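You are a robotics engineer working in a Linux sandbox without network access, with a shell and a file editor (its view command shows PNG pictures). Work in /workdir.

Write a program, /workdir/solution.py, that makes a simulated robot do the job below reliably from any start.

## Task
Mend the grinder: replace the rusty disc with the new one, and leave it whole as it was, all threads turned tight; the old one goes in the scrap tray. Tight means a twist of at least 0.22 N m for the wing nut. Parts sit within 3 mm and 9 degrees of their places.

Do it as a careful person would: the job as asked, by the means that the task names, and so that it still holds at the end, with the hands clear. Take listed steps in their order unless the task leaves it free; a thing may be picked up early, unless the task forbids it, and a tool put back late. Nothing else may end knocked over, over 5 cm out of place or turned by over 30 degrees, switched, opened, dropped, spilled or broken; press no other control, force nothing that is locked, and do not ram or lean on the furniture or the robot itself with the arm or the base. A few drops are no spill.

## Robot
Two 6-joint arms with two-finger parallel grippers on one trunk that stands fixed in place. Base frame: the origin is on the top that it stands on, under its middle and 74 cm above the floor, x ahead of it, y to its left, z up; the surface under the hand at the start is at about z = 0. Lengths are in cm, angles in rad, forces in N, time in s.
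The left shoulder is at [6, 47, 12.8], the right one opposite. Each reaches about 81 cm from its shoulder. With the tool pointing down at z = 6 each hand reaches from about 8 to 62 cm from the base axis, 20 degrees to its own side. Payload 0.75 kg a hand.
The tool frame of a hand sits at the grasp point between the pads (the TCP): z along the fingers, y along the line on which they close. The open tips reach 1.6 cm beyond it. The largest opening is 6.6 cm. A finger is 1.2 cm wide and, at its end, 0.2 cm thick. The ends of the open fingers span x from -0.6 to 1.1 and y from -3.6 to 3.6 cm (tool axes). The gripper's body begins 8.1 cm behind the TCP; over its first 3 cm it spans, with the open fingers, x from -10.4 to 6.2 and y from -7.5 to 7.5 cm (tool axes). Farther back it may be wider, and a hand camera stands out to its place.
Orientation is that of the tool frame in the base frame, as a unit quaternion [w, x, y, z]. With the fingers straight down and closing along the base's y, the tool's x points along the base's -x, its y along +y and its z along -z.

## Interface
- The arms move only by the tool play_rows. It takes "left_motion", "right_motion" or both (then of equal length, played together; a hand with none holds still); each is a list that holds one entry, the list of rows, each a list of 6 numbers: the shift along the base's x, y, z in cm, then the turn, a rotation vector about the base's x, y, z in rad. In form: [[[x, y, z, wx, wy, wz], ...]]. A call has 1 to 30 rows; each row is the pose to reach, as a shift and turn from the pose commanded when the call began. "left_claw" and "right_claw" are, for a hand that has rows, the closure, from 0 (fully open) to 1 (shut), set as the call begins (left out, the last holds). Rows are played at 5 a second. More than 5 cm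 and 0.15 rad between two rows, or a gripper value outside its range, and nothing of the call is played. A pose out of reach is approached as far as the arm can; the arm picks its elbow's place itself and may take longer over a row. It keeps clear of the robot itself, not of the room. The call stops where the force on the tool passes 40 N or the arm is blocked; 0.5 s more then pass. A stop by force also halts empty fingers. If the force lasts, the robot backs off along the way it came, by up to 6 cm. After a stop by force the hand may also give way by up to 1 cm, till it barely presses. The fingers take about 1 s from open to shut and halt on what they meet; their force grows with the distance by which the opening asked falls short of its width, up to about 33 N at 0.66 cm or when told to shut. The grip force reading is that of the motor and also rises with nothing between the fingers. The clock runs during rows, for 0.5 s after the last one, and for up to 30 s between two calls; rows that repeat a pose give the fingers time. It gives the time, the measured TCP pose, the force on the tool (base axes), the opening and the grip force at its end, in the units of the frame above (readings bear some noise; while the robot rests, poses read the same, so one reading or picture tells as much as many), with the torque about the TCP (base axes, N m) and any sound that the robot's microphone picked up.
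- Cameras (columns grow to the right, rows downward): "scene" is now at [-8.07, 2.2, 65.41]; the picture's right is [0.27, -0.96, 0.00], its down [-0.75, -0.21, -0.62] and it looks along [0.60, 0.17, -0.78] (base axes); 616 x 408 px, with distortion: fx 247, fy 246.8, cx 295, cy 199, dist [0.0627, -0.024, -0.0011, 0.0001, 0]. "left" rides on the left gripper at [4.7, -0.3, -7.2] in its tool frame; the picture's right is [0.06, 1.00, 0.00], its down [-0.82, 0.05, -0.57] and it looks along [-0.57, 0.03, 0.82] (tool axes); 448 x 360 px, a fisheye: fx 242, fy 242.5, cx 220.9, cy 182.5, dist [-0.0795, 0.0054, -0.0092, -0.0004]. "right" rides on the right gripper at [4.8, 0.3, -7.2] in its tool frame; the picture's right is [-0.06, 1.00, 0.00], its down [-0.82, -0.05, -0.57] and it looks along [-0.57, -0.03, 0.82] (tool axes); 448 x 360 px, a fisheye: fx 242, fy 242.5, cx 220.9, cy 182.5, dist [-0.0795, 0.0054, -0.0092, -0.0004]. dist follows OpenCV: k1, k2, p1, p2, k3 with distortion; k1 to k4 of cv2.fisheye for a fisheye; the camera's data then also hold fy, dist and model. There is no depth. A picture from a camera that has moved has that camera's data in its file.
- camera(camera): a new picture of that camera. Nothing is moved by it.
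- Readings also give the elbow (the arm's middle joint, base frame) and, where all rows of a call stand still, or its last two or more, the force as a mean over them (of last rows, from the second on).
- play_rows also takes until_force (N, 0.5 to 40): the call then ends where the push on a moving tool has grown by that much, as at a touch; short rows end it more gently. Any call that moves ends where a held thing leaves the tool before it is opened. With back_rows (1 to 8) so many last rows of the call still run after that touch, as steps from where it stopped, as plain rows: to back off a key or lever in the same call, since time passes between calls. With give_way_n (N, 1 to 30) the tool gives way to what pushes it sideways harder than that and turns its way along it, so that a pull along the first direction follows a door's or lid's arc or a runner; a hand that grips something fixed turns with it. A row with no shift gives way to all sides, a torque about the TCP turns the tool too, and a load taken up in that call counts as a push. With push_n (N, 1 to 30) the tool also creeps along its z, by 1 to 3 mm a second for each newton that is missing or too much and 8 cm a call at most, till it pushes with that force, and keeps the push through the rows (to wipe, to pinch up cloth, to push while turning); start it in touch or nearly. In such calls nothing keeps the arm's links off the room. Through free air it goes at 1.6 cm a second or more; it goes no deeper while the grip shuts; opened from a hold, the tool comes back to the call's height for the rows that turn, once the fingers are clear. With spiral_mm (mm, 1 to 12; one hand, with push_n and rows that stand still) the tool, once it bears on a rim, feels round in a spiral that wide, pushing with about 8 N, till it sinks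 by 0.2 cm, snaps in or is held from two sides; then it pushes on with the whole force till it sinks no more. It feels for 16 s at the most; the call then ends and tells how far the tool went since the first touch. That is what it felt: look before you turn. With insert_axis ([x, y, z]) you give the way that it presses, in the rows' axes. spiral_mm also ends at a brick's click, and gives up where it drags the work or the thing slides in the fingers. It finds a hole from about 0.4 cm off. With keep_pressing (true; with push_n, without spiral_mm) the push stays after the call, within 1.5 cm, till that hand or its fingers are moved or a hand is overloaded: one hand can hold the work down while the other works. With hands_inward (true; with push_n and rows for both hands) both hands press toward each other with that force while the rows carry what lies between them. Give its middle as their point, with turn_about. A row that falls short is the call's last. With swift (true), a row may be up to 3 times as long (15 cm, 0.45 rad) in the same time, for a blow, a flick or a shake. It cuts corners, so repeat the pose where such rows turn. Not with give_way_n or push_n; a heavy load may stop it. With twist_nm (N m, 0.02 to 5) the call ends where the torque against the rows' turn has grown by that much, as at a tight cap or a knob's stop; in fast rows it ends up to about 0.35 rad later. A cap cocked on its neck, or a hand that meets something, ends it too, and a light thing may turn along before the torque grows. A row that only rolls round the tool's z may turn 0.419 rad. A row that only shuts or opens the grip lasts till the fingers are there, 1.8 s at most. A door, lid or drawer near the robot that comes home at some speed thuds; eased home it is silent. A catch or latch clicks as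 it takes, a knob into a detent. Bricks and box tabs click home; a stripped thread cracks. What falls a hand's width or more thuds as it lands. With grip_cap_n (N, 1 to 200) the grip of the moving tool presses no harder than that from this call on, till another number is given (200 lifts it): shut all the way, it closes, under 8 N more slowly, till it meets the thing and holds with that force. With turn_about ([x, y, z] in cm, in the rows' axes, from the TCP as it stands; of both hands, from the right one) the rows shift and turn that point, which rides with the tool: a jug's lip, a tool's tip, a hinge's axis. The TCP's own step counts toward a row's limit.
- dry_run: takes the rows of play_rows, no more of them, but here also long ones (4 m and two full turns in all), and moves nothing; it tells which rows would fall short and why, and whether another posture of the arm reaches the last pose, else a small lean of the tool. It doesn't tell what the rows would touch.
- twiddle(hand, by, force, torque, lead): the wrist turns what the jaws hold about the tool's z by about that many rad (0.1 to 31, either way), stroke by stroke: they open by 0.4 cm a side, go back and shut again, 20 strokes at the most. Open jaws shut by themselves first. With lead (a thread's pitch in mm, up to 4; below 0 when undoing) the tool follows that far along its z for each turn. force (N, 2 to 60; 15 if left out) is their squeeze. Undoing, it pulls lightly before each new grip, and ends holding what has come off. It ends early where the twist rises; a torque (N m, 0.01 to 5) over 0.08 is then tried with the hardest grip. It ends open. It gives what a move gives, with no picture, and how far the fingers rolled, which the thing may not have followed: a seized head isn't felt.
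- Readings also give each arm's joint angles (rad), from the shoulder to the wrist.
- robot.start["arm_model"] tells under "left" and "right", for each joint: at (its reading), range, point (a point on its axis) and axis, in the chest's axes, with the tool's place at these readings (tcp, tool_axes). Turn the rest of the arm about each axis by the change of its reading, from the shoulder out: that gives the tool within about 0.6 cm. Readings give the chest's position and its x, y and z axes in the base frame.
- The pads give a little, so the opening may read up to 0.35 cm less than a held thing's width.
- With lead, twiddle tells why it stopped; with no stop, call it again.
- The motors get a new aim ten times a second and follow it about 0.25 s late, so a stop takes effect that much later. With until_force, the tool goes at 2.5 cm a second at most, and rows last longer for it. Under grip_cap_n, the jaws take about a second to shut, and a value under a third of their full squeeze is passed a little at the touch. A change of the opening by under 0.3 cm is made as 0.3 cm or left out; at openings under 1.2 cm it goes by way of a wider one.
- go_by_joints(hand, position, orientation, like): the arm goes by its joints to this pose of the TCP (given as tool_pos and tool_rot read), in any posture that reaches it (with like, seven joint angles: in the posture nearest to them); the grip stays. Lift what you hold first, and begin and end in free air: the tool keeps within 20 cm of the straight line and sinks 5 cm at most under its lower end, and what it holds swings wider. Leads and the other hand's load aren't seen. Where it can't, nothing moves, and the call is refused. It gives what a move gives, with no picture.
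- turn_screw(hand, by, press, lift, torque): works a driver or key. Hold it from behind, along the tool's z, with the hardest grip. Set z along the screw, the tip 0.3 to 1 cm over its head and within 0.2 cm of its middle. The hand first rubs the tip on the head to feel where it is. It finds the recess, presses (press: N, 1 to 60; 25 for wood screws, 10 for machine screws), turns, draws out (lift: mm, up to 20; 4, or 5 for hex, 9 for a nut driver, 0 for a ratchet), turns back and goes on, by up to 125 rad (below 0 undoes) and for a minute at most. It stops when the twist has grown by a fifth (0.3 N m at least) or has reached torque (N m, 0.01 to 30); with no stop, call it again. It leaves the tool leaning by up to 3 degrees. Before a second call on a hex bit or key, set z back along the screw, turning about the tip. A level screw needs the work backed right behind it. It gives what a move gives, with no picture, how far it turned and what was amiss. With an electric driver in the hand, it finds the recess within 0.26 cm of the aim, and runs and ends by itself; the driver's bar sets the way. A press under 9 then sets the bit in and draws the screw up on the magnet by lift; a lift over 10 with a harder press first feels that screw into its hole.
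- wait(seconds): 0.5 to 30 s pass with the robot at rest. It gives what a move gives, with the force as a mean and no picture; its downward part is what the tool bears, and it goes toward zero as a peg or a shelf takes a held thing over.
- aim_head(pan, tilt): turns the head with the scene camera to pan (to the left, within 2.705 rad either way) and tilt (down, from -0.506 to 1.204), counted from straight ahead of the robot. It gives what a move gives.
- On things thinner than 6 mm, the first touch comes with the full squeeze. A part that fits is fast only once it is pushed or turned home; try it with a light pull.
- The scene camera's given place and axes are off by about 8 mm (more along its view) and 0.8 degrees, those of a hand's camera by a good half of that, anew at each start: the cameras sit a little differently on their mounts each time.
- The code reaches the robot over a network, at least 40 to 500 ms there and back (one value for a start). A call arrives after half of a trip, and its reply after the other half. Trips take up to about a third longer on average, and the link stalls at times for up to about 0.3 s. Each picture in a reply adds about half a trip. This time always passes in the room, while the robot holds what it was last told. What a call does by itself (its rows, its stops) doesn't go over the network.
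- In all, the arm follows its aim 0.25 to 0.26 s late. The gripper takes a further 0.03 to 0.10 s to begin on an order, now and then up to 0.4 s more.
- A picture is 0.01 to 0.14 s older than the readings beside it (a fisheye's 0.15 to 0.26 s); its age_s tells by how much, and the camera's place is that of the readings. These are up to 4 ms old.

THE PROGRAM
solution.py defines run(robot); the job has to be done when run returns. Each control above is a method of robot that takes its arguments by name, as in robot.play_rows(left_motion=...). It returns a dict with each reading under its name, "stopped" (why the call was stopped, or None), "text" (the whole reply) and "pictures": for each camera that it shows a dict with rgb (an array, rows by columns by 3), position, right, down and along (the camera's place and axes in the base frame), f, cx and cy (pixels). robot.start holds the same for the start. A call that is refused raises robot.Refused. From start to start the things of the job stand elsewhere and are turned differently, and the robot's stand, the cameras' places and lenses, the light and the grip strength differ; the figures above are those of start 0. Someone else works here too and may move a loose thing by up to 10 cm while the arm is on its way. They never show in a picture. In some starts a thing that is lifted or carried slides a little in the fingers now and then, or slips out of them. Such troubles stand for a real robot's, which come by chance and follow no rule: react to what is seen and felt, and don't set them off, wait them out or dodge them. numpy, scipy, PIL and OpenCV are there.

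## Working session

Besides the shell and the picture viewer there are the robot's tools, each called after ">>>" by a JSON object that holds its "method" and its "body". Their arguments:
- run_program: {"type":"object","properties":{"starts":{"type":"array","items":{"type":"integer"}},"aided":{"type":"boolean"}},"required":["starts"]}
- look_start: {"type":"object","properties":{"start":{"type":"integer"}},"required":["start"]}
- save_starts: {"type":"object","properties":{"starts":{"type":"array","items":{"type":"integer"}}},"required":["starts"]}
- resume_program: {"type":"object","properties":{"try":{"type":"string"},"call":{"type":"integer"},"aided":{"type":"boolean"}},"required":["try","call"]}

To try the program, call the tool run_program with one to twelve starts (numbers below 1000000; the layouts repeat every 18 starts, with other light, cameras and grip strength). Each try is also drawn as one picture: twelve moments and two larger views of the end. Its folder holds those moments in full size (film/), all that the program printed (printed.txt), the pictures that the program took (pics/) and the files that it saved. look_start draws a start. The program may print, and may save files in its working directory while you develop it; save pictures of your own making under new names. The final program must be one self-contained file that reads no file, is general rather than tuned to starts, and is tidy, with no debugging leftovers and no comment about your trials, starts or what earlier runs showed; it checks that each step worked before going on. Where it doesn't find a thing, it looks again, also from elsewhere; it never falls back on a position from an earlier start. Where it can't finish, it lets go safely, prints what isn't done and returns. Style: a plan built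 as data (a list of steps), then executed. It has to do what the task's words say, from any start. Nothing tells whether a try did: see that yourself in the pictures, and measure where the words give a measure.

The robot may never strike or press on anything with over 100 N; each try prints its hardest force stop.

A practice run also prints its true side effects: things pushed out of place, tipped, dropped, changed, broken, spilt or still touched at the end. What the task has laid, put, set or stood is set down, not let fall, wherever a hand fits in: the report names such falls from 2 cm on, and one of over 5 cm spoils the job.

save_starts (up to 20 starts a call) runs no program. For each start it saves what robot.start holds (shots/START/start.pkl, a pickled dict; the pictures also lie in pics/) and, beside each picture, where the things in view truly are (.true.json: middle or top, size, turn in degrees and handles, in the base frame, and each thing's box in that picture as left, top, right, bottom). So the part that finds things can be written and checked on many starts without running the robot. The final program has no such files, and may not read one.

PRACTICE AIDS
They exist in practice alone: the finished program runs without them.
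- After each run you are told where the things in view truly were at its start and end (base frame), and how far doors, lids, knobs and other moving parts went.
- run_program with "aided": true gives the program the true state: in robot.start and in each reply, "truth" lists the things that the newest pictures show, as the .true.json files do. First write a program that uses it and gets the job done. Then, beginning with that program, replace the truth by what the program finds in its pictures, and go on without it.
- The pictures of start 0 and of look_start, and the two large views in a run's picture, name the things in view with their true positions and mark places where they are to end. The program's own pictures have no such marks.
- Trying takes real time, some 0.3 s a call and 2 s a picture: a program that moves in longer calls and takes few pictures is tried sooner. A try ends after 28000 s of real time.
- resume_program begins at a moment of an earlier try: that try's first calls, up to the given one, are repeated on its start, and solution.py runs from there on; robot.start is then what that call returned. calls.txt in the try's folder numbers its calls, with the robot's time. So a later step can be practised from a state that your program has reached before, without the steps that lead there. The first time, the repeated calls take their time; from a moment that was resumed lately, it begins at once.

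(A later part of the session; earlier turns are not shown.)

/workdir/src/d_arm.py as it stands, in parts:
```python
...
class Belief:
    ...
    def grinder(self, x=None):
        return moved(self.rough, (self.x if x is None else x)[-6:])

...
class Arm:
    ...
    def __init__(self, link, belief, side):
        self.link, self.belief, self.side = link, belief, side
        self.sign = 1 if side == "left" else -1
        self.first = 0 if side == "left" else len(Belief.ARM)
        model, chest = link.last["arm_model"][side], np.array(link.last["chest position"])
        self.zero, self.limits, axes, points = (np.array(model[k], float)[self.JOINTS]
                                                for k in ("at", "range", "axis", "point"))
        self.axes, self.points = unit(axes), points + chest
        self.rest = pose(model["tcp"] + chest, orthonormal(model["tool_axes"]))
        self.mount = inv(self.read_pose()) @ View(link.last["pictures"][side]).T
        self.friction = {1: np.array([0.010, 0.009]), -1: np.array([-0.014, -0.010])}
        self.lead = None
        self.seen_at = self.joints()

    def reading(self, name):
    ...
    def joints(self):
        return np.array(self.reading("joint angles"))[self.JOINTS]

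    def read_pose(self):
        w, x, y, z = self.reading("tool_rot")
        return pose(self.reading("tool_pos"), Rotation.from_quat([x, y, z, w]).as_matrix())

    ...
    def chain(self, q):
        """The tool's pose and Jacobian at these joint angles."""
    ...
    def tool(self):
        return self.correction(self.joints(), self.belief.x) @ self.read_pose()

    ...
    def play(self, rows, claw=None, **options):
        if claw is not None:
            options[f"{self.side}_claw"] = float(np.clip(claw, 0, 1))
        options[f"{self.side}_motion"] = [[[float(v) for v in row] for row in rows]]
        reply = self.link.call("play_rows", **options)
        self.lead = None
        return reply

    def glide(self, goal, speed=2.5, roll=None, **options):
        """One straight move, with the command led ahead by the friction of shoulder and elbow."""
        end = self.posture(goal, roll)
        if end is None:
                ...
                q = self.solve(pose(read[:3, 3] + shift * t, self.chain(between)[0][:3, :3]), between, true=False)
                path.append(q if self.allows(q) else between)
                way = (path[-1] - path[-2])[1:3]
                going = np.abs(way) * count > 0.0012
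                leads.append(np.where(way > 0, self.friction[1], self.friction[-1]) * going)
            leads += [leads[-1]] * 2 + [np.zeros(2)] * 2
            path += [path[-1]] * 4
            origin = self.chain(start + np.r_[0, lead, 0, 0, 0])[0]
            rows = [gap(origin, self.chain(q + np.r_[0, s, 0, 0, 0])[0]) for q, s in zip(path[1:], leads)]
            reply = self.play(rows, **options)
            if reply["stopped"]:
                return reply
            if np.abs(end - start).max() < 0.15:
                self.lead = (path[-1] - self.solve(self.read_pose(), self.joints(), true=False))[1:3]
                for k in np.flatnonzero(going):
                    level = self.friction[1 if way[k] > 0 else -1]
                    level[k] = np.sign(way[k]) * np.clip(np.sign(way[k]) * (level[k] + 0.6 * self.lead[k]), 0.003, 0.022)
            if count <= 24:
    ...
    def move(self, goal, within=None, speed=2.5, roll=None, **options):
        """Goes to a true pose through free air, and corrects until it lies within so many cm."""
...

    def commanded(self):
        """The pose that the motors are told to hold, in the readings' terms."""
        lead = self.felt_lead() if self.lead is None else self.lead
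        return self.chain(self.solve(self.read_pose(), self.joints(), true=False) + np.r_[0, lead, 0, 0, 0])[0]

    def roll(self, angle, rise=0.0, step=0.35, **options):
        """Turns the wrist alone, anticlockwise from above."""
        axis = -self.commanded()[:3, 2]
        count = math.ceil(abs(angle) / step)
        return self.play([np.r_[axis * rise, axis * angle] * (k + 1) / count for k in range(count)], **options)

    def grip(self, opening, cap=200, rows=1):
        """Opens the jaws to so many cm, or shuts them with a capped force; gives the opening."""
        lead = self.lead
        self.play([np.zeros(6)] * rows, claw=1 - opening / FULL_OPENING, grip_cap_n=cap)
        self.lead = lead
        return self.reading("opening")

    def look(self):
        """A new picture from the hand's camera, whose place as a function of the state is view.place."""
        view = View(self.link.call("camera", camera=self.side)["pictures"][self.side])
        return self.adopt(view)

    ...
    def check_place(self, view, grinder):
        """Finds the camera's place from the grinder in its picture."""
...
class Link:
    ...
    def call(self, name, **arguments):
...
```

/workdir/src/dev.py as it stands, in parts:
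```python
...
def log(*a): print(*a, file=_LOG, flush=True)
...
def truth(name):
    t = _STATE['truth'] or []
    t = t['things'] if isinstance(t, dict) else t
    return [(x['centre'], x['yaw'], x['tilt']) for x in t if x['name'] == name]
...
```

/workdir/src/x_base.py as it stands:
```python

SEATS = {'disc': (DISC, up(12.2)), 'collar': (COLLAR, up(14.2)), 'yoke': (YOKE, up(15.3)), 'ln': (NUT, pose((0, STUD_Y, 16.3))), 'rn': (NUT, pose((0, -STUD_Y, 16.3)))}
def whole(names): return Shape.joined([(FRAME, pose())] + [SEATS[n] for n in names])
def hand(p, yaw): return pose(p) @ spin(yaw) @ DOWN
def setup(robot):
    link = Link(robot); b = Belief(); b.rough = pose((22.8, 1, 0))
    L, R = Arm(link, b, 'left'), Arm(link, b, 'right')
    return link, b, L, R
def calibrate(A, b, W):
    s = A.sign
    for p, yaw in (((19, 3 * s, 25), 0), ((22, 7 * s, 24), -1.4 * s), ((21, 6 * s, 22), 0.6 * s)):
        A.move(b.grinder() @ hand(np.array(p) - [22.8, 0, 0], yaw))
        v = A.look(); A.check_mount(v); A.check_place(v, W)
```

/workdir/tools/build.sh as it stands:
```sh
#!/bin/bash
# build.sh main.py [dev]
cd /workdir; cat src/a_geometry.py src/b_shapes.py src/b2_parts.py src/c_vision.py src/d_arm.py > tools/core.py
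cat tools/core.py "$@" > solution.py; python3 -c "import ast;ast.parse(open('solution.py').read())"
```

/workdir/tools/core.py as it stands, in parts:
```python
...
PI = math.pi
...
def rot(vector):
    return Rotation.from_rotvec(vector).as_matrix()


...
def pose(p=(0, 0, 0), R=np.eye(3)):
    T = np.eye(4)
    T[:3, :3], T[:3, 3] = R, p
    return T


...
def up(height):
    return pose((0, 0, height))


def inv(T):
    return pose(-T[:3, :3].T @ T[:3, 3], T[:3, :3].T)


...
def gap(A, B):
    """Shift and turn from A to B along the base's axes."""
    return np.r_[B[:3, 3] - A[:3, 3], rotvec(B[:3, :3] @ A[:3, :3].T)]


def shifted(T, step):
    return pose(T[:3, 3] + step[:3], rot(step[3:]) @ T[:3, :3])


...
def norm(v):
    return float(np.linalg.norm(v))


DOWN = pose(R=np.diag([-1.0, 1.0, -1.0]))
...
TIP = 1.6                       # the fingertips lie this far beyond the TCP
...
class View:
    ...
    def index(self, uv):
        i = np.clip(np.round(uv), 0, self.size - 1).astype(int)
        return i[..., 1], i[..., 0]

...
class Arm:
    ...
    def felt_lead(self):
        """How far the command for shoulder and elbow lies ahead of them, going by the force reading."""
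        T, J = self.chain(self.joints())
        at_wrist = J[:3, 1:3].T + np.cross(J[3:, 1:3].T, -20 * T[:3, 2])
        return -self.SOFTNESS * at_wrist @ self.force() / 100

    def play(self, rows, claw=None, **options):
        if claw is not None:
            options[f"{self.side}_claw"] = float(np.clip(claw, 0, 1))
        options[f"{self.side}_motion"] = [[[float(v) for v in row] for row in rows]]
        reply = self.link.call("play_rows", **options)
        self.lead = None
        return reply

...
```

```bash
cd /workdir; cut -c1-430 runs/011_start1/log.txt | sed "s/{'grip_cap_n'/{/; s/'right_claw'//; s/op 6.6. gf 0..//; s/play . n[0-9]* \[[^]]*\]//" | paste - - | sed 's/  */ /g' | tail -n +17
```

```text
#17 t64 -> [41.90 -14.53 8.59] lean 0.4 hd -0 F [-1.40 -1.20 -0.80] Tz -0.01 	 lead [-2.50 0.61 -9.15 1.58 -5.49 1.33] felt [-1.41 -5.44] rest [2.02 -3.71] lever [-48.42 -28.89]
#18 t66 -> [41.73 -15.31 3.69] lean 1.0 hd 0 F [-3.00 -2.30 -1.40] Tz -0.01 	 lead [1.14 0.48 -12.42 -4.87 -11.22 7.26] felt [-3.79 -12.03] rest [4.27 -0.39] lever [-47.77 -27.24]
#19 t69 {'until_force': 5} -> [42.01 -15.12 1.92] lean 0.3 hd 0 F [-0.50 -1.50 1.60] Tz 0.04 stopped in row 11 (right hand): the force on the tool changed by as much as was asked; the commanded pose now lies on the row's line, as far along as the tool got {'stopped in row 11 (right hand)': "the force on the tool changed by as much as was asked; the commanded pose now l	 lead [0.00 0.00 0.00 0.00 0.00 0.00] felt [12.97 3.68] rest [-12.97 -3.68] lever [-48.11 -26.99]
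#20 t70 -> [42.01 -15.12 1.93] lean 0.3 hd 0 F [-0.75 -0.56 0.13] Tz 0.0 	 lead [-0.00 0.15 0.10 0.00 -0.25 -0.00] felt [2.14 -1.25] rest [-1.99 1.35] lever [-48.11 -27.00]
#21 t72 -> [41.71 -15.38 2.83] lean 1.6 hd 0 F [0.20 -0.40 -3.70] Tz -0.06 	 lead [-1.36 -19.48 -5.76 3.36 -1.46 -6.63] felt [-25.72 -14.86] rest [6.24 9.11] lever [-47.71 -26.79]
#22 t74 -> [41.74 -15.34 2.99] lean 1.4 hd 0 F [0.94 0.49 -2.96] Tz -0.01 	 lead [-1.50 -16.97 -4.29 3.16 -2.61 -6.70] felt [-22.22 -9.93] rest [5.26 5.63] lever [-47.76 -26.90]
#23 t77 {'until_force': 8} -> [42.14 -14.91 1.90] lean 0.8 hd -0 F [0.30 1.20 2.50] Tz -0.07 stopped in row 11 (right hand): the force on the tool changed by as much as was asked; the commanded pose now lies on the row's line, as far along as the tool got {'stopped in row 11 (right hand)': "the force on the tool changed by as much as was asked; the commanded pose now l	 lead [0.00 0.00 0.00 0.00 0.00 0.00] felt [16.09 11.71] rest [-16.09 -11.71] lever [-48.34 -27.21]
#24 t79 -> [42.10 -14.97 1.90] lean 0.6 hd -0 F [2.18 1.66 1.01] Tz 0.0 	 lead [-0.31 -0.39 0.73 1.88 -4.47 -1.15] felt [3.43 9.12] rest [-3.82 -8.39] lever [-48.27 -27.13]
#25 t80 -> [41.69 -15.33 2.82] lean 1.5 hd -0 F [0.40 -0.30 -4.10] Tz 0.01 	 lead [0.04 -17.90 -8.10 0.89 -9.38 1.76] felt [-28.80 -16.06] rest [10.91 7.96] lever [-47.73 -26.83]
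#26 t82 -> [41.73 -15.33 2.93] lean 1.4 hd -0 F [-0.13 0.36 -2.92] Tz -0.05 	 lead [1.21 -16.45 -6.62 -0.70 -11.01 3.54] felt [-20.62 -11.33] rest [4.18 4.71] lever [-47.76 -26.89]
#27 t84 -> [42.07 -15.03 2.92] lean 0.6 hd -0 F [3.00 2.70 1.30] Tz -0.03 	 lead [1.23 0.99 6.29 -0.77 -17.27 3.42] felt [3.12 12.31] rest [-2.13 -6.01] lever [-48.21 -27.36]
#28 t88 {'push_n': 5} -> [42.17 -14.93 1.90] lean 1.0 hd 0 F [0.21 0.01 5.63] Tz 0.02 	 lead [0.26 -9.36 -12.92 1.12 26.59 4.00] felt [39.02 22.35] rest [-48.39 -35.27] lever [-48.35 -27.27]
#29 t90 -> [42.16 -14.94 1.90] lean 1.0 hd -0 F [1.48 1.34 4.61] Tz -0.01 	 lead [0.27 -8.92 -13.71 1.13 26.94 2.01] felt [29.49 21.81] rest [-38.41 -35.52] lever [-48.34 -27.27]
#30 t91 -> [41.70 -15.37 2.23] lean 1.3 hd -0 F [0.10 -0.10 -2.70] Tz -0.02 	 lead [0.90 -34.54 -29.46 0.49 31.44 -0.86] felt [-18.88 -10.60] rest [-15.66 -18.85] lever [-47.71 -26.67]
#31 t93 -> [41.75 -15.30 2.29] lean 1.2 hd -0 F [-0.12 -0.06 -2.75] Tz -0.04 	 lead [-0.06 -35.33 -25.81 1.92 30.10 -2.42] felt [-19.03 -11.06] rest [-16.30 -14.75] lever [-47.79 -26.74]
cpu 0.30363713499999995	belief [0.00 0.00 0.00 0.00 0.00 0.00 0.00 0.00 0.00 0.00 0.00 0.00 0.00 0.00 0.00 0.00 0.00 0.00 0.00 0.00] [0.00 0.00 0.00 0.00 0.00 0.00 0.00 0.00 0.00 0.00 0.00 0.00 0.00 0.00 0.00 0.00 0.00 0.00 0.00 0.00] [22.80 1.00 0.00] lean 0.0 hd -0
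```

```bash
cd /workdir && cat > tools/t9.py <<'EOF'
import pickle, numpy as np
np.set_printoptions(precision=1, suppress=True, linewidth=200)
for run in ('011_start1','011_start2'):
    rec=pickle.load(open(f'runs/{run}/rec.pkl','rb'))[:18]
    for side in ('left','right'):
        R=[r for r in rec if r['side']==side]
        A=[];y=[]
        for r in R:
            Ji=np.linalg.inv(r['J'])
            d=(r['qc']-r['q'])*1000; d[1:3]-=r['felt']*1000
            M=np.zeros((6,9)); M[:,:3]=-Ji[:,:3]*1000
            M[1,3]=r['J'][2,1]/40; M[2,4]=r['J'][2,2]/28; M[4,5]=1; M[1,6]=1; M[0,7]=1; M[5,8]=1
            A.append(M); y.append(d)
        A=np.vstack(A); y=np.concatenate(y)
        x=np.linalg.lstsq(A,y,rcond=None)[0]
        print(run,side,'p0',np.round(x[:3],2),'j2 lever',x[3:],'res sd',(y-A@x).reshape(-1,6).std(0))
        print(np.c_[(y-A[:,:3]@x[:3]).reshape(-1,6),[np.r_[r['felt']*1000,r['q'][5]*10] for r in R]])
EOF
python3 tools/t9.py
```

```text
011_start1 left p0 [0.  0.2 1. ] j2 lever [-0.5 20.3 16.8 -6.9 -3.2  2.7] res sd [2.8 2.6 3.4 2.  3.4 3.7]
[[ -3.6  -4.4 -17.9  -2.3  15.    2.1   5.7  -7.4   8.7]
 [ -5.5 -10.2 -20.8  -2.8  17.8  -2.2  -1.   -5.2   6.7]
 [ -7.1  -8.4 -24.6   3.1  13.7  -3.6   3.6  10.4  16.8]
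 [  0.7  -5.9 -14.6  -2.8  14.8   5.5   1.3   0.9  12.7]
 [ -2.   -9.4 -21.5  -4.   13.    4.7   8.2   9.    3. ]
 [ -4.1  -6.7 -25.   -0.9  24.4   8.4  -3.4  -2.1   7.3]
 [ -5.4  -4.8 -17.   -1.6  17.3   3.5  -9.1  -9.3   7.3]
 [  1.3  -2.1 -21.3  -1.8  18.2   3.5   7.9   2.3   8.6]]
011_start1 right p0 [-0.  -0.   0.6] j2 lever [14.3 15.9  4.4 10.9 -0.3  5.1] res sd [1.4 4.1 5.9 2.4 4.3 3.3]
[[ -1.6  -4.3 -23.8  -4.1   7.9   7.8  -0.5  -3.5  12. ]
 [ -1.1 -11.3  -8.2  -4.   -2.1   1.8   7.2  -8.1  -3. ]
 [ -0.3  -6.4 -13.7   2.4  -2.6   2.2   6.3   5.  -18. ]
 [  1.   -9.1 -23.   -2.1   7.1   7.3  14.4  -3.1   7.8]
 [  1.3  -9.6 -11.3  -2.2   1.3   7.9  -1.2  -5.7  12.1]
 [  0.9   1.1 -16.4   0.6   5.9  11.1 -11.2   1.3  26.5]
 [ -0.   -2.7 -22.1  -2.1   6.1   2.5   2.2   2.6  11.7]
 [ -2.2   6.  -22.4   0.    3.4   1.9   4.3   4.1  13.1]
 [ -2.5  -3.9 -15.3   1.6  12.1   1.4  -1.4  -5.4   7.3]
 [  1.1  -4.3  -8.   -4.9   5.    7.4  -3.8 -12.    7.2]]
011_start2 left p0 [-0.   0.3  0.7] j2 lever [11.6 11.4  5.3 -0.7 -4.8 -2.6] res sd [1.8 2.8 2.9 1.7 3.  3.1]
[[ -7.9 -12.5 -15.4   0.7   2.9  -5.7   9.    8.5   8.7]
 [ -5.5 -12.5  -7.4  -0.2  -1.6  -1.4   0.2  -0.9   6.6]
 [ -6.6 -10.  -14.3   4.3   6.6  -6.    6.8   8.6  16.9]
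 [ -1.6  -6.9 -12.3   1.3   6.8  -3.5   1.8   5.9  12.8]
 [ -4.1  -4.  -10.9  -0.1   5.1  -6.5   3.7   8.8   2.9]
 [ -5.4 -12.3  -6.3   1.8   6.8   1.3  -1.7  -0.7   7.3]
 [ -4.3 -16.  -13.5  -0.8   8.8   1.3  -1.6   4.7   7.3]
 [ -3.2  -4.7 -11.2  -1.2   6.9  -0.    7.3   3.    8.7]]
011_start2 right p0 [-0.1 -0.3  0.8] j2 lever [16.4  4.6  3.4  2.4 -0.7  5.5] res sd [1.6 3.1 6.8 1.9 4.5 4.5]
[[  1.8 -21.5   4.8  -2.8   0.7   3.5   4.2 -10.3  12.1]
 [ -1.5 -19.1  -8.1  -1.8   0.5   6.3   1.    3.9  -3. ]
 [ -1.5 -19.1   5.7  -1.5  -6.4   1.3   6.8  -1.4 -18. ]
 [ -0.3 -11.5 -15.5  -1.1   7.9   7.6   9.1   0.6   7.7]
 [  1.5 -15.3 -14.   -1.4   7.7  15.4  -2.7   3.9  12. ]
 [  1.1 -14.3  -5.4   2.1   2.9   9.   -3.7   3.1  26.6]
 [ -3.6 -10.3  -5.7   3.5   7.3  -1.7   1.8  -6.7  11.7]
 [ -1.2  -6.5  -5.1  -0.1   1.9   2.7   0.5   1.6  13. ]
 [ -1.4 -19.   -5.4  -0.1   8.9   4.4   0.9   0.3   7.2]
 [ -2.  -15.1   2.2  -2.7   2.2   6.8   0.2 -13.6   7.2]]
```

```bash
cd /workdir && python3 - <<'EOF'
s=open('src/d_arm.py').read()
s=s.replace('''        self.lead = None
        self.seen_at''','''        self.lead = None
        self.aim = DOWN[:3, 2]      # the tool's axis as commanded; the arm hangs a little off it
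        self.seen_at''')
s=s.replace('''        reply = self.link.call("play_rows", **options)
        self.lead = None
''','''        reply = self.link.call("play_rows", **options)
        self.lead = None
        if "now the measured one" in reply["text"] or "out of reach" in reply["text"]:
            self.aim = self.read_pose()[:3, 2]
        elif not reply["stopped"]:
            self.aim = rot(rows[-1][3:]) @ self.aim
''')
s=s.replace('''            rows = [gap(origin, self.chain(q + np.r_[0, s, 0, 0, 0])[0]) for q, s in zip(path[1:], leads)]
''','''            droop = np.cross(origin[:3, 2], self.aim)

            def upheld(q, s):
                return shifted(self.chain(q + np.r_[0, s, 0, 0, 0])[0], np.r_[0, 0, 0, rot([0, 0, q[0] - start[0]]) @ droop])
            rows = [gap(upheld(start, lead), upheld(q, s)) for q, s in zip(path[1:], leads)]
''')
a=s.index('    def commanded(self)'); b=s.index('    def roll(self')
s=s[:a]+s[b:]
s=s.replace("axis = -self.commanded()[:3, 2]","axis = -self.aim")
open('src/d_arm.py','w').write(s)
EOF
cat > src/x2.py <<'EOF'
def take_nut(A, b, W, key, yaw, rise=0, roll=None):
    N = b.grinder() @ SEATS[key][1]
    A.move(N @ hand((0, 0, 5), yaw), roll=roll); A.grip(5)
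    g = N @ hand((0, 0, TIP + 0.35 + rise), yaw)
    A.move(up(1.5) @ g, 0.15, 1); A.check_place(A.look(), W)
    N = b.grinder() @ SEATS[key][1]
    g = N @ hand((0, 0, TIP + 0.35 + rise), yaw)
    A.move(g, 0.12, 0.5)
    return g
def unscrew(A, g):
    for k in range(18):
        A.grip(0, 30)
        A.roll(PI, 0.06, 0.3)
        log('STROKE', k, truth('wing nut'), truth('masa grinder'))
        z0 = A.tool()[2, 3]
        if k >= 3:
            A.glide(up(0.5) @ A.tool(), 0.3)
            log('  lifted', A.tool()[2, 3] - z0, truth('wing nut'), truth('masa grinder'))
            if A.tool()[2, 3] - z0 > 0.25: break
            A.glide(up(z0 - A.tool()[2, 3] - 0.01) @ A.tool())
        A.grip(5); A.roll(-PI); log(truth('wing nut'))
        g = up(0.06) @ g
        if norm(gap(A.tool(), g) * [1, 1, 1, 6, 6, 6]) > 0.2: A.move(g, 0.15, 0.5)
def run(robot):
    link, b, L, R = setup(robot); W = whole(SEATS)
    L.move(hand((22, 28, 28), 0))
    calibrate(R, b, W)
    g = take_nut(R, b, W, 'rn', -PI / 2, roll=2.7)
    log(truth('wing nut'), R.joints())
    unscrew(R, g)
    R.look()
    R.move(up(3) @ R.tool()); R.look(); log(truth('wing nut'))
    R.move(hand((22, -28, 28), 0)); R.look()
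EOF
tools/build.sh src/x_base.py src/x2.py src/dev.py
cat > tools/lg.sh <<'EOF'
#!/bin/bash
# lg.sh run [from] [to]
f=$(ls -d /workdir/runs/$1*/ | head -1)log.txt
sed -n "${2:-1},${3:-\$}p" $f | sed -E "s/'grip_cap_n': /cap/; s/'(right|left)_claw'/claw/; s/play ([lr]) n([0-9]+) \[[^]]*\]/\1 n\2/; s/ \{'stopped in row.*//; s/; the commanded pose.*//; s/ +/ /g" | cut -c1-${W:-220}
EOF
chmod +x tools/lg.sh
```

```text
(no output)
```

>>> {"method": "run_program", "body": {"starts": [0], "aided": true}}

```text
start 0: the program crashed; ended at 175 s after 86 calls; force stops 0; side effects: none; picture: runs/012_start0/film.png
truly, at the start (base frame, cm): new disc middle [23.4, -28.4, 1.9], turned 97.0 degrees; brass collar middle [22.8, 1.0, 14.7], turned -90.0 degrees; red yoke middle [22.8, 1.0, 16.8], turned -90.0 degrees; wing nut middle [22.8, 7.2, 17.3], turned -90.0 degrees; wing nut middle [22.8, -5.2, 17.3], turned -90.0 degrees; rusty disc middle [22.8, 1.0, 13.2], turned -90.0 degrees; mill scrap top [28.2, 25.4, 0.4], turned -57.0 degrees; masa grinder middle [20.0, 1.0, 8.6], turned -90.0 degrees; spares board middle [28.9, -25.1, 0.5], turned -88.0 degrees; scrap tray middle [28.2, 25.4, 1.1], turned -57.0 degrees
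truly, at the end (base frame, cm): new disc middle [23.4, -28.4, 1.9], turned 97.0 degrees; brass collar middle [22.6, -0.6, 14.7], turned -91.0 degrees; red yoke middle [22.7, -0.6, 16.8], turned -92.0 degrees; wing nut middle [22.8, 5.6, 17.3], turned -92.0 degrees; wing nut middle [22.5, -6.8, 17.9], turned 78.0 degrees; rusty disc middle [22.6, -0.6, 13.2], turned -92.0 degrees; mill scrap top [28.2, 25.4, 0.4], turned -57.0 degrees; masa grinder middle [19.8, -0.5, 8.6], turned -92.0 degrees; scrap tray middle [28.2, 25.4, 1.1], turned -57.0 degrees; spares board middle [28.9, -25.1, 0.5], turned -88.0 degrees; masa grinder leaflet middle [56.8, 38.2, 13.3], turned -83.0 degrees
Traceback (most recent call last):
  File "solution.py", line 767, in run
    try: _run(robot)
         ~~~~^^^^^^^
  File "solution.py", line 714, in run
    R.move(up(3) @ R.tool()); R.look(); log(truth('wing nut'))
    ~~~~~~^^^^^^^^^^^^^^^^^^
  File "solution.py", line 597, in move
    raise Trouble(f"the {self.side} arm was stopped: {self.link.last['stopped']}")
<run_path>.Trouble: the right arm was stopped: stopped in row 4 (right hand): the held thing left the tool; the commanded pose is now the measured one
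```

```bash
cd /workdir; tools/lg.sh 012 14 | sed 's/(\[22.8, 7.2, 17.3\], -90.0, 0), //'
```

```text
#8 t21 r n13 -> [23.33 -5.57 21.61] lean 0.5 hd -90 F [1.20 2.80 0.80] Tz 0.01 op 6.59 gf 0.0 
#9 t22 r n1 {cap200, claw: 0.24} -> [23.36 -5.55 21.61] lean 0.6 hd -91 F [1.05 2.74 1.28] Tz 0.01 op 4.99 gf 0.1 
#10 t24 r n6 -> [23.38 -5.77 19.67] lean 0.3 hd -90 F [0.00 0.20 -0.50] Tz -0.02 op 4.99 gf 0.1 
#11 camera right
 fit joined score 0.66 n 733 strain 1.1 step [-0.03 0.02 -0.02 0.02 -0.17 0.08] sd [0.01 0.02 0.01 0.07 0.05 0.06] [23.41 0.49 -0.01] lean 0.2 hd -1
#12 t27 r n7 -> [23.37 -5.78 17.99] lean 0.3 hd -91 F [-0.60 -0.20 -0.30] Tz -0.01 op 4.99 gf 0.0 
#13 t29 r n5 -> [23.40 -5.52 18.34] lean 0.4 hd -91 F [0.80 1.50 0.30] Tz 0.02 op 4.99 gf 0.0 
#14 t31 r n5 -> [23.29 -5.73 18.12] lean 0.2 hd -91 F [-0.10 -1.30 -0.10] Tz 0.01 op 4.99 gf 0.1 
[([22.8, -5.2, 17.3], -90.0, 0)] [1.17 0.3 1.31 0.05 1.52 2.74]
#15 t32 r n1 {cap30, claw: 1.0} -> [23.38 -5.87 18.16] lean 0.4 hd -91 F [-1.09 -2.86 -0.46] Tz 0.0 op 1.28 gf 32.5 
#16 t36 r n11 -> [23.39 -5.58 18.21] lean 0.7 hd 89 F [1.40 2.80 -0.80] Tz -0.02 op 1.28 gf 32.9 
STROKE 0 [([22.9, 7.1, 17.3], -91.0, 0), ([22.8, -5.3, 17.4], 89.0, 0)] [([20.0, 1.0, 8.6], -91.0, 0)]
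#17 t37 r n1 {cap200, claw: 0.24} -> [23.31 -5.78 18.22] lean 0.7 hd 89 F [-0.91 -2.20 -2.86] Tz -0.02 op 4.99 gf 0.1 
#18 t40 r n9 -> [23.37 -5.75 18.21] lean 0.3 hd -90 F [-0.90 -0.70 -0.70] Tz -0.01 op 4.99 gf 0.1 
[([22.9, 7.1, 17.3], -91.0, 0), ([22.8, -5.3, 17.4], 89.0, 0)]
#19 t41 r n1 {cap30, claw: 1.0} -> [23.40 -5.75 18.21] lean 0.3 hd -90 F [0.79 1.41 0.85] Tz 0.01 op 1.28 gf 33.1 
#20 t44 r n11 -> [23.40 -5.77 18.26] lean 0.4 hd 89 F [0.40 0.60 0.50] Tz -0.02 op 1.28 gf 33.2 
STROKE 1 [([22.9, 7.1, 17.3], -91.0, 0), ([22.8, -5.3, 17.4], -92.0, 0)] [([20.0, 1.0, 8.6], -91.0, 0)]
#21 t45 r n1 {cap200, claw: 0.24} -> [23.36 -5.80 18.29] lean 0.4 hd 89 F [-0.10 -1.31 -0.90] Tz -0.01 op 4.99 gf 0.1 
#22 t48 r n9 -> [23.36 -5.81 18.30] lean 0.3 hd -90 F [-1.00 -1.40 -1.10] Tz -0.04 op 4.99 gf 0.0 
[([22.9, 7.1, 17.3], -91.0, 0), ([22.8, -5.3, 17.4], -91.0, 0)]
#23 t50 r n1 {cap30, claw: 1.0} -> [23.38 -5.80 18.31] lean 0.2 hd -90 F [-0.17 -1.10 -0.28] Tz 0.01 op 1.28 gf 33.4 
#24 t52 r n11 -> [23.37 -5.72 18.36] lean 0.3 hd 89 F [-0.80 0.60 0.00] Tz -0.07 op 1.28 gf 32.3 
STROKE 2 [([22.9, 7.1, 17.3], -91.0, 0), ([22.8, -5.3, 17.5], 88.0, 0)] [([20.0, 1.0, 8.6], -91.0, 0)]
#25 t54 r n1 {cap200, claw: 0.24} -> [23.34 -5.74 18.36] lean 0.4 hd 89 F [-0.24 -0.89 -1.04] Tz -0.01 op 4.99 gf 0.1 
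#26 t57 r n9 -> [23.34 -5.81 18.39] lean 0.2 hd -90 F [0.30 -1.60 -1.50] Tz 0.03 op 4.99 gf 0.0 
[([22.9, 7.1, 17.3], -91.0, 0), ([22.8, -5.3, 17.5], 88.0, 0)]
#27 t58 r n1 {cap30, claw: 1.0} -> [23.38 -5.79 18.40] lean 0.1 hd -91 F [-0.10 -0.92 -0.31] Tz 0.01 op 1.28 gf 32.7 
#28 t61 r n11 -> [23.37 -5.73 18.42] lean 0.4 hd 89 F [0.40 -1.10 0.00] Tz -0.03 op 1.28 gf 32.4 
STROKE 3 [([22.9, 7.1, 17.3], -91.0, 0), ([22.8, -5.3, 17.5], -93.0, 0)] [([20.0, 1.0, 8.6], -91.0, 0)]
#29 t63 r n6 -> [23.38 -5.73 18.42] lean 0.5 hd 89 F [1.60 1.50 -5.00] Tz -0.01 op 1.28 gf 33.5 
 lifted 0.0029905741207159053 [([22.9, 7.1, 17.3], -91.0, 0), ([22.8, -5.3, 17.5], -93.0, 0)] [([20.0, 1.0, 8.6], -91.0, 0)]
#30 t65 r n5 -> [23.37 -5.73 18.42] lean 0.5 hd 89 F [0.53 0.62 -1.69] Tz 0.0 op 1.28 gf 32.9 
#31 t66 r n1 {cap200, claw: 0.24} -> [23.34 -5.79 18.45] lean 0.7 hd 89 F [0.33 0.83 -1.26] Tz 0.0 op 4.99 gf 0.0 
#32 t69 r n9 -> [23.32 -5.83 18.46] lean 0.7 hd -90 F [-0.50 -1.70 -0.30] Tz -0.01 op 4.99 gf 0.1 
[([22.9, 7.1, 17.3], -91.0, 0), ([22.8, -5.3, 17.5], -93.0, 0)]
#33 t71 r n1 {cap30, claw: 1.0} -> [23.37 -5.89 18.45] lean 1.0 hd -91 F [-1.29 -3.14 -1.04] Tz -0.02 op 1.28 gf 32.8 
#34 t74 r n11 -> [23.38 -5.63 18.52] lean 0.4 hd 89 F [1.10 3.70 -0.30] Tz -0.03 op 1.28 gf 32.3 
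STROKE 4 [([22.9, 7.1, 17.3], -91.0, 0), ([22.8, -5.3, 17.6], 84.0, 0)] [([20.0, 1.0, 8.6], -91.0, 0)]
#35 t76 r n6 -> [23.39 -5.62 18.51] lean 1.0 hd 89 F [0.30 1.00 -0.10] Tz -0.01 op 1.28 gf 32.8 
 lifted -0.002075421245145037 [([22.9, 7.1, 17.3], -91.0, 0), ([22.8, -5.3, 17.6], 84.0, 0)] [([20.0, 1.0, 8.6], -91.0, 0)]
#36 t77 r n5 -> [23.39 -5.61 18.52] lean 1.0 hd 90 F [-0.06 -0.46 1.35] Tz -0.01 op 1.28 gf 32.6 
#37 t79 r n1 {cap200, claw: 0.24} -> [23.32 -5.75 18.16] lean 2.0 hd 90 F [-0.70 -2.32 -0.36] Tz 0.01 op 4.96 gf 0.0 
#38 t81 r n9 -> [23.34 -5.80 18.15] lean 2.1 hd -90 F [-0.60 -4.50 -0.30] Tz -0.01 op 4.96 gf 0.0 
[([22.9, 7.1, 17.3], -91.0, 0), ([22.8, -5.3, 17.6], 84.0, 0)]
#39 t83 r n5 -> [23.30 -5.60 18.79] lean 0.5 hd -91 F [-0.30 -0.20 0.40] Tz 0.0 op 4.96 gf 0.2 
#40 t85 r n5 -> [23.25 -5.64 18.68] lean 0.3 hd -91 F [0.90 1.50 0.20] Tz -0.01 op 4.96 gf 0.0 
#41 t87 r n5 -> [23.31 -5.73 18.70] lean 0.2 hd -90 F [0.20 1.00 -0.30] Tz -0.03 op 4.96 gf 0.1 
#42 t88 r n1 {cap30, claw: 1.0} -> [23.35 -5.74 18.71] lean 0.2 hd -90 F [0.26 1.01 0.07] Tz -0.01 op 1.28 gf 32.1 
#43 t92 r n11 -> [23.37 -5.79 18.72] lean 0.4 hd 89 F [-1.00 -0.90 -1.30] Tz -0.01 op 1.28 gf 33.1 
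STROKE 5 [([22.9, 7.1, 17.3], -91.0, 0), ([22.8, -5.3, 17.6], -97.0, 0)] [([20.0, 1.0, 8.6], -91.0, 0)]
#44 t93 r n6 -> [23.38 -5.77 18.74] lean 0.5 hd 89 F [0.40 0.80 1.10] Tz -0.05 op 1.28 gf 33.3 
 lifted 0.014824125381434072 [([22.9, 7.1, 17.3], -91.0, 0), ([22.8, -5.3, 17.6], -97.0, 0)] [([20.0, 1.0, 8.6], -91.0, 0)]
#45 t95 r n5 -> [23.37 -5.77 18.73] lean 0.5 hd 89 F [2.16 5.48 2.06] Tz 0.01 op 1.28 gf 32.8 
#46 t97 r n1 {cap200, claw: 0.24} -> [23.36 -5.82 18.72] lean 0.5 hd 89 F [1.38 3.06 1.55] Tz -0.01 op 4.96 gf 0.0 
#47 t99 r n9 -> [23.37 -5.96 18.67] lean 0.8 hd -90 F [0.30 1.90 0.90] Tz -0.03 op 4.96 gf 0.1 
[([22.9, 7.1, 17.3], -91.0, 0), ([22.8, -5.3, 17.6], -97.0, 0)]
#48 t101 r n5 -> [23.40 -5.66 18.43] lean 0.1 hd -91 F [1.20 2.10 0.10] Tz 0.02 op 4.96 gf 0.0 
#49 t103 r n5 -> [23.33 -5.69 18.60] lean 0.0 hd -90 F [1.00 3.60 1.90] Tz -0.02 op 4.96 gf 0.1 
#50 t104 r n1 {cap30, claw: 1.0} -> [23.38 -5.71 18.59] lean 0.2 hd -91 F [1.41 3.19 0.42] Tz 0.03 op 1.28 gf 33.2 
#51 t107 r n11 -> [23.38 -5.67 18.65] lean 0.5 hd 89 F [0.50 1.00 -0.40] Tz -0.04 op 1.22 gf 33.1 
STROKE 6 [([22.9, 7.1, 17.3], -91.0, 0), ([22.8, -5.3, 17.7], 68.0, 0)] [([20.0, 1.0, 8.6], -91.0, 0)]
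#52 t109 r n6 -> [23.41 -5.68 18.66] lean 0.9 hd 89 F [2.90 2.10 -0.40] Tz -0.03 op 1.22 gf 32.9 
 lifted 0.01154948148656132 [([22.9, 7.1, 17.3], -91.0, 0), ([22.8, -5.3, 17.7], 68.0, 0)] [([20.0, 1.0, 8.6], -91.0, 0)]
#53 t111 r n5 -> [23.41 -5.67 18.65] lean 0.7 hd 89 F [1.44 2.60 4.02] Tz 0.0 op 1.22 gf 33.1 
#54 t112 r n1 {cap200, claw: 0.24} -> [23.19 -5.71 18.62] lean 1.2 hd 90 F [-0.71 -1.83 -0.34] Tz -0.01 op 5.02 gf 0.0 
#55 t115 r n9 -> [23.25 -5.69 18.60] lean 1.2 hd -90 F [-0.90 -1.50 -0.50] Tz 0.0 op 5.02 gf 0.1 
[([22.9, 7.1, 17.3], -91.0, 0), ([22.8, -5.3, 17.7], 68.0, 0)]
#56 t117 r n1 {cap30, claw: 1.0} -> [23.40 -5.79 18.58] lean 1.3 hd -91 F [-0.86 -2.27 -0.82] Tz 0.01 op 1.22 gf 33.5 
#57 t120 r n11 -> [23.39 -5.69 18.64] lean 1.0 hd 89 F [0.10 -0.50 0.40] Tz -0.06 op 1.22 gf 33.1 
STROKE 7 [([22.9, 7.1, 17.3], -91.0, 0), ([22.8, -5.3, 17.7], -113.0, 0)] [([20.0, 1.0, 8.6], -91.0, 0)]
#58 t122 r n6 -> [23.40 -5.68 18.65] lean 1.5 hd 89 F [2.10 4.10 -2.40] Tz -0.04 op 1.22 gf 33.1 
 lifted 0.010377398265923432 [([22.9, 7.1, 17.3], -91.0, 0), ([22.8, -5.3, 17.7], -113.0, 0)] [([20.0, 1.0, 8.6], -91.0, 0)]
#59 t123 r n5 -> [23.40 -5.68 18.65] lean 1.5 hd 89 F [1.18 1.93 0.51] Tz -0.04 op 1.22 gf 33.1 
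#60 t125 r n1 {cap200, claw: 0.24} -> [23.37 -5.67 18.63] lean 1.5 hd 89 F [0.89 1.40 0.39] Tz 0.03 op 5.02 gf 0.0 
#61 t127 r n9 -> [23.26 -5.75 18.62] lean 1.8 hd -90 F [0.40 -1.20 -0.70] Tz 0.0 op 5.02 gf 0.0 
[([22.9, 7.1, 17.3], -91.0, 0), ([22.8, -5.3, 17.7], -113.0, 0)]
#62 t129 r n5 -> [23.32 -5.68 18.45] lean 0.4 hd -91 F [0.30 -0.40 -0.80] Tz 0.02 op 5.02 gf 0.0 
#63 t131 r n5 -> [23.42 -5.57 18.87] lean 0.1 hd -91 F [-0.60 -0.20 0.70] Tz 0.04 op 5.02 gf 0.1 
#64 t133 r n5 -> [23.44 -5.51 18.72] lean 0.3 hd -90 F [1.00 0.80 0.70] Tz -0.03 op 5.02 gf 0.0 
#65 t134 r n5 -> [23.28 -5.71 18.78] lean 0.1 hd -91 F [-1.50 -1.80 -1.00] Tz -0.04 op 5.02 gf 0.0 
#66 t136 r n1 {cap30, claw: 1.0} -> [23.37 -5.70 18.81] lean 0.2 hd -91 F [0.58 0.71 1.08] Tz -0.01 op 1.22 gf 32.6 
#67 t139 r n11 -> [23.37 -5.83 18.86] lean 0.3 hd 89 F [-1.20 -4.90 0.20] Tz -0.06 op 1.22 gf 33.3 
STROKE 8 [([22.9, 7.1, 17.3], -91.0, 0), ([22.8, -5.3, 17.8], 66.0, 0)] [([20.0, 1.0, 8.6], -91.0, 0)]
#68 t141 r n6 -> [23.30 -5.85 18.85] lean 0.7 hd 89 F [0.90 -0.90 -10.70] Tz -0.04 op 1.22 gf 33.2 
 lifted -0.01009656825916494 [([22.9, 7.1, 17.3], -91.0, 0), ([22.7, -5.3, 17.8], 67.0, 0)] [([20.0, 0.9, 8.6], -91.0, 0)]
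#69 t143 r n5 -> [23.29 -5.85 18.85] lean 0.7 hd 89 F [0.81 1.78 -7.40] Tz -0.06 op 1.22 gf 33.4 
#70 t144 r n1 {cap200, claw: 0.24} -> [23.29 -5.84 18.90] lean 0.7 hd 89 F [0.86 1.95 -2.29] Tz 0.02 op 4.99 gf 0.0 
#71 t147 r n9 -> [23.21 -5.79 18.96] lean 0.5 hd -90 F [1.50 2.70 -1.00] Tz 0.0 op 4.99 gf 0.1 
[([22.9, 7.1, 17.3], -91.0, 0), ([22.7, -5.3, 17.8], 67.0, 0)]
#72 t149 r n5 -> [23.20 -5.83 18.60] lean 0.5 hd -91 F [-1.20 -5.10 -2.10] Tz -0.02 op 4.99 gf 0.1 
#73 t151 r n5 -> [23.35 -5.65 18.76] lean 0.0 hd -91 F [0.90 2.70 1.70] Tz 0.0 op 4.99 gf 0.0 
#74 t152 r n1 {cap30, claw: 1.0} -> [23.30 -5.67 18.75] lean 0.2 hd -91 F [0.19 0.68 1.40] Tz 0.01 op 1.22 gf 33.2 
#75 t155 r n11 -> [23.30 -5.90 18.76] lean 0.6 hd 89 F [-2.10 -4.90 1.10] Tz -0.02 op 1.22 gf 32.8 
STROKE 9 [([22.9, 7.1, 17.3], -91.0, 0), ([22.7, -5.3, 17.8], -112.0, 0)] [([20.0, 0.9, 8.6], -91.0, 0)]
#76 t157 r n6 -> [23.30 -5.68 19.00] lean 0.5 hd 89 F [0.80 2.40 -12.70] Tz 0.0 op 1.22 gf 33.2 
 lifted 0.24364924814149092 [([22.9, 7.3, 17.3], -91.0, 1), ([22.7, -5.1, 18.0], -111.0, 1)] [([20.0, 1.1, 8.7], -91.0, 1)]
#77 t159 r n5 -> [23.28 -5.81 18.88] lean 0.8 hd 89 F [-1.30 -3.60 -8.00] Tz 0.01 op 1.22 gf 33.4 
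#78 t161 r n1 {cap200, claw: 0.24} -> [23.36 -5.67 18.99] lean 0.3 hd 89 F [0.87 1.95 -1.91] Tz 0.01 op 4.99 gf 0.1 
#79 t163 r n9 -> [23.44 -5.72 19.04] lean 0.0 hd -90 F [1.10 -0.10 -1.90] Tz 0.01 op 4.99 gf 0.0 
[([22.9, 7.1, 17.3], -91.0, 0), ([22.7, -5.3, 17.8], -111.0, 0)]
#80 t165 r n5 -> [23.32 -5.83 18.71] lean 0.4 hd -91 F [0.40 1.10 1.00] Tz 0.05 op 4.99 gf 0.0 
#81 t167 r n5 -> [23.33 -5.68 18.74] lean 0.2 hd -91 F [0.20 -0.90 -0.70] Tz 0.01 op 4.99 gf 0.1 
#82 t168 r n1 {cap30, claw: 1.0} -> [23.27 -5.71 18.73] lean 0.2 hd -91 F [-0.22 -0.93 -0.31] Tz -0.07 op 1.22 gf 33.1 
#83 t171 r n11 -> [23.27 -5.92 18.77] lean 0.6 hd 89 F [-0.60 -2.00 4.30] Tz -0.02 op 1.22 gf 33.2 
STROKE 10 [([22.9, 7.1, 17.3], -91.0, 0), ([22.7, -5.3, 17.9], 68.0, 0)] [([20.0, 0.9, 8.6], -91.0, 0)]
#84 t173 r n6 -> [23.01 -5.23 19.62] lean 1.0 hd 89 F [-0.80 1.50 -22.20] Tz -0.06 op 1.22 gf 33.1 
 lifted 0.851841645258876 [([22.9, 7.7, 17.3], -93.0, 3), ([22.4, -4.6, 18.6], 69.0, 3)] [([19.8, 1.2, 9.0], -93.0, 3)]
#85 camera right
#86 t175 r n6 -> [23.54 -4.87 23.62] lean 2.5 hd 89 F [-0.90 -0.10 -2.20] Tz 0.0 op 0.0 gf 25.9 stopped in row 4 (right hand): the held thing left the tool
cpu 1.6356469740000001
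belief [0.00 0.00 0.00 0.00 0.00 0.00 0.00 0.00 0.00 0.00 0.00 0.00 0.00 0.00 0.00 0.00 0.00 0.00 0.00 0.00] [0.16 0.37 -0.18 -3.00 0.24 0.72 0.27 -0.08 -0.36 0.20 0.74 -0.03 -0.33 0.35 0.01 0.00 0.00 0.00 0.01 -0.01] [2
```

```bash
cd /workdir && cat > src/x3.py <<'EOF'
def run(robot):
    link, b, L, R = setup(robot)
    rng = np.random.default_rng(1); rec = []
    for A, p in ((R, (22, -8, 22)), (L, (30, 25, 8))):
        A.move(hand(p, 0.5 * A.sign))
        A.play([np.zeros(6)] * 25); A.play([np.zeros(6)] * 25)
        q0 = A.joints(); cmd = np.r_[0, A.felt_lead(), 0, 0, 0]
        J = A.chain(q0)[1]
        for k in range(45):
            q = A.joints() - q0
            a = rng.uniform(-1, 1, 6) * [.008, .026, .022, .012, .012, .016]
            rows = [J @ (q + a - cmd)] * 3 + [J @ (q - cmd)] * 2
            A.play(rows); cmd = q
            rec.append(np.r_[A.sign, a, A.joints() - q0 - q, A.felt_lead()])
    np.save('rec.npy', rec)
EOF
tools/build.sh src/x_base.py src/x3.py src/dev.py
cat > tools/t9.py <<'EOF'
import numpy as np, cv2, sys, glob
rows=[]
for f in sorted(glob.glob(f'runs/{sys.argv[1]}*/rec.npy')):
    r=np.load(f)*1000
    for s in (-1000,1000):
        d=r[r[:,0]==s]; ims=[]
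        for j,m in enumerate([8,26,22,12,12,16]):
            im=np.full((200,230,3),255,np.uint8); k=110/m
            cv2.line(im,(0,100),(230,100),(180,)*3); cv2.line(im,(115,0),(115,200),(180,)*3)
            for t in range(-25,26,5): cv2.line(im,(int(115+t*k),95),(int(115+t*k),105),(0,0,0)); cv2.line(im,(110,int(100-t*k)),(120,int(100-t*k)),(0,0,0))
            for a,q in zip(d[:,1+j],d[:,7+j]): cv2.circle(im,(int(115+a*k),int(100-q*k)),2,(200,0,0),-1)
            cv2.putText(im,f'j{j+1}',(3,14),0,.5,(0,0,200)); cv2.rectangle(im,(0,0),(229,199),(0,0,0)); ims.append(im)
        rows.append(np.hstack(ims))
cv2.imwrite('view/a.png',np.vstack(rows))
EOF
```

```text
(no output)
```

>>> {"method": "run_program", "body": {"starts": [1,2,3]}}

```text
start 1: the program ran to its end; ended at 195 s after 96 calls; force stops 0; side effects: none; picture: runs/013_start1/film.png
truly, at the start (base frame, cm): new disc middle [21.1, -21.4, 1.7], turned -79.0 degrees; brass collar middle [22.8, 1.0, 14.7], turned -90.0 degrees; red yoke middle [22.8, 1.0, 16.8], turned -90.0 degrees; wing nut middle [22.8, 7.2, 17.3], turned -90.0 degrees; wing nut middle [22.8, -5.2, 17.3], turned -90.0 degrees; rusty disc middle [22.8, 1.0, 13.2], turned -90.0 degrees; mill scrap top [33.5, 27.0, 0.4], turned -77.0 degrees; masa grinder middle [20.0, 1.0, 8.6], turned -90.0 degrees; spares board middle [29.0, -27.9, 0.5], turned -83.0 degrees; scrap tray middle [33.5, 27.0, 1.1], turned -77.0 degrees
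truly, at the end (base frame, cm): new disc middle [21.1, -21.4, 1.7], turned -79.0 degrees; brass collar middle [22.8, 1.0, 14.7], turned -90.0 degrees; red yoke middle [22.8, 1.0, 16.8], turned -90.0 degrees; wing nut middle [22.8, 7.2, 17.3], turned -90.0 degrees; wing nut middle [22.8, -5.2, 17.3], turned -90.0 degrees; rusty disc middle [22.8, 1.0, 13.2], turned -90.0 degrees; mill scrap top [33.5, 27.0, 0.4], turned -77.0 degrees; scrap tray middle [33.5, 27.0, 1.1], turned -77.0 degrees; masa grinder middle [20.0, 1.0, 8.6], turned -90.0 degrees; spares board middle [29.0, -27.9, 0.5], turned -83.0 degrees; masa grinder leaflet middle [56.9, 39.7, 13.3], turned -97.0 degrees

start 2: the program ran to its end; ended at 178 s after 96 calls; force stops 0; side effects: none; picture: runs/013_start2/film.png
truly, at the start (base frame, cm): new disc middle [28.3, -20.7, 1.9], turned 169.0 degrees; brass collar middle [22.8, 1.0, 14.7], turned -90.0 degrees; red yoke middle [22.8, 1.0, 16.8], turned -90.0 degrees; wing nut middle [22.8, 7.2, 17.3], turned -90.0 degrees; wing nut middle [22.8, -5.2, 17.3], turned -90.0 degrees; rusty disc middle [22.8, 1.0, 13.2], turned -90.0 degrees; mill scrap top [36.0, 30.2, 0.4], turned -55.0 degrees; masa grinder middle [20.0, 1.0, 8.6], turned -90.0 degrees; spares board middle [34.8, -21.2, 0.5], turned -104.0 degrees; scrap tray middle [36.0, 30.2, 1.1], turned -55.0 degrees
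truly, at the end (base frame, cm): new disc middle [28.3, -20.7, 1.9], turned 169.0 degrees; brass collar middle [22.8, 1.0, 14.7], turned -90.0 degrees; red yoke middle [22.8, 1.0, 16.8], turned -90.0 degrees; wing nut middle [22.8, 7.2, 17.3], turned -90.0 degrees; wing nut middle [22.8, -5.2, 17.3], turned -90.0 degrees; rusty disc middle [22.8, 1.0, 13.2], turned -90.0 degrees; mill scrap top [36.0, 30.2, 0.4], turned -55.0 degrees; scrap tray middle [36.0, 30.2, 1.1], turned -55.0 degrees; masa grinder middle [20.0, 1.0, 8.6], turned -90.0 degrees; spares board middle [34.8, -21.2, 0.5], turned -104.0 degrees; masa grinder leaflet middle [59.6, 41.3, 13.3], turned -90.0 degrees

start 3: the program ran to its end; ended at 179 s after 96 calls; force stops 0; side effects: none; picture: runs/013_start3/film.png
truly, at the start (base frame, cm): new disc middle [18.9, -29.7, 1.7], turned -59.0 degrees; brass collar middle [22.8, 1.0, 14.7], turned -90.0 degrees; red yoke middle [22.8, 1.0, 16.8], turned -90.0 degrees; wing nut middle [22.8, 7.2, 17.3], turned -90.0 degrees; wing nut middle [22.8, -5.2, 17.3], turned -90.0 degrees; rusty disc middle [22.8, 1.0, 13.2], turned -90.0 degrees; mill scrap top [26.4, 34.2, 0.4], turned -123.0 degrees; masa grinder middle [20.0, 1.0, 8.6], turned -90.0 degrees; spares board middle [27.0, -26.5, 0.5], turned -89.0 degrees; scrap tray middle [26.4, 34.2, 1.1], turned -123.0 degrees
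truly, at the end (base frame, cm): new disc middle [18.9, -29.7, 1.7], turned -59.0 degrees; brass collar middle [22.8, 1.0, 14.7], turned -90.0 degrees; red yoke middle [22.8, 1.0, 16.8], turned -90.0 degrees; wing nut middle [22.8, 7.2, 17.3], turned -90.0 degrees; wing nut middle [22.8, -5.2, 17.3], turned -90.0 degrees; rusty disc middle [22.8, 1.0, 13.2], turned -90.0 degrees; mill scrap top [26.4, 34.2, 0.4], turned -123.0 degrees; scrap tray middle [26.4, 34.2, 1.1], turned -123.0 degrees; masa grinder middle [20.0, 1.0, 8.6], turned -90.0 degrees; spares board middle [27.0, -26.5, 0.5], turned -89.0 degrees; masa grinder leaflet middle [56.4, 38.5, 13.3], turned -93.0 degrees
```

```bash
cd /workdir; python3 tools/t9.py 013
```

```text
(no output)
```

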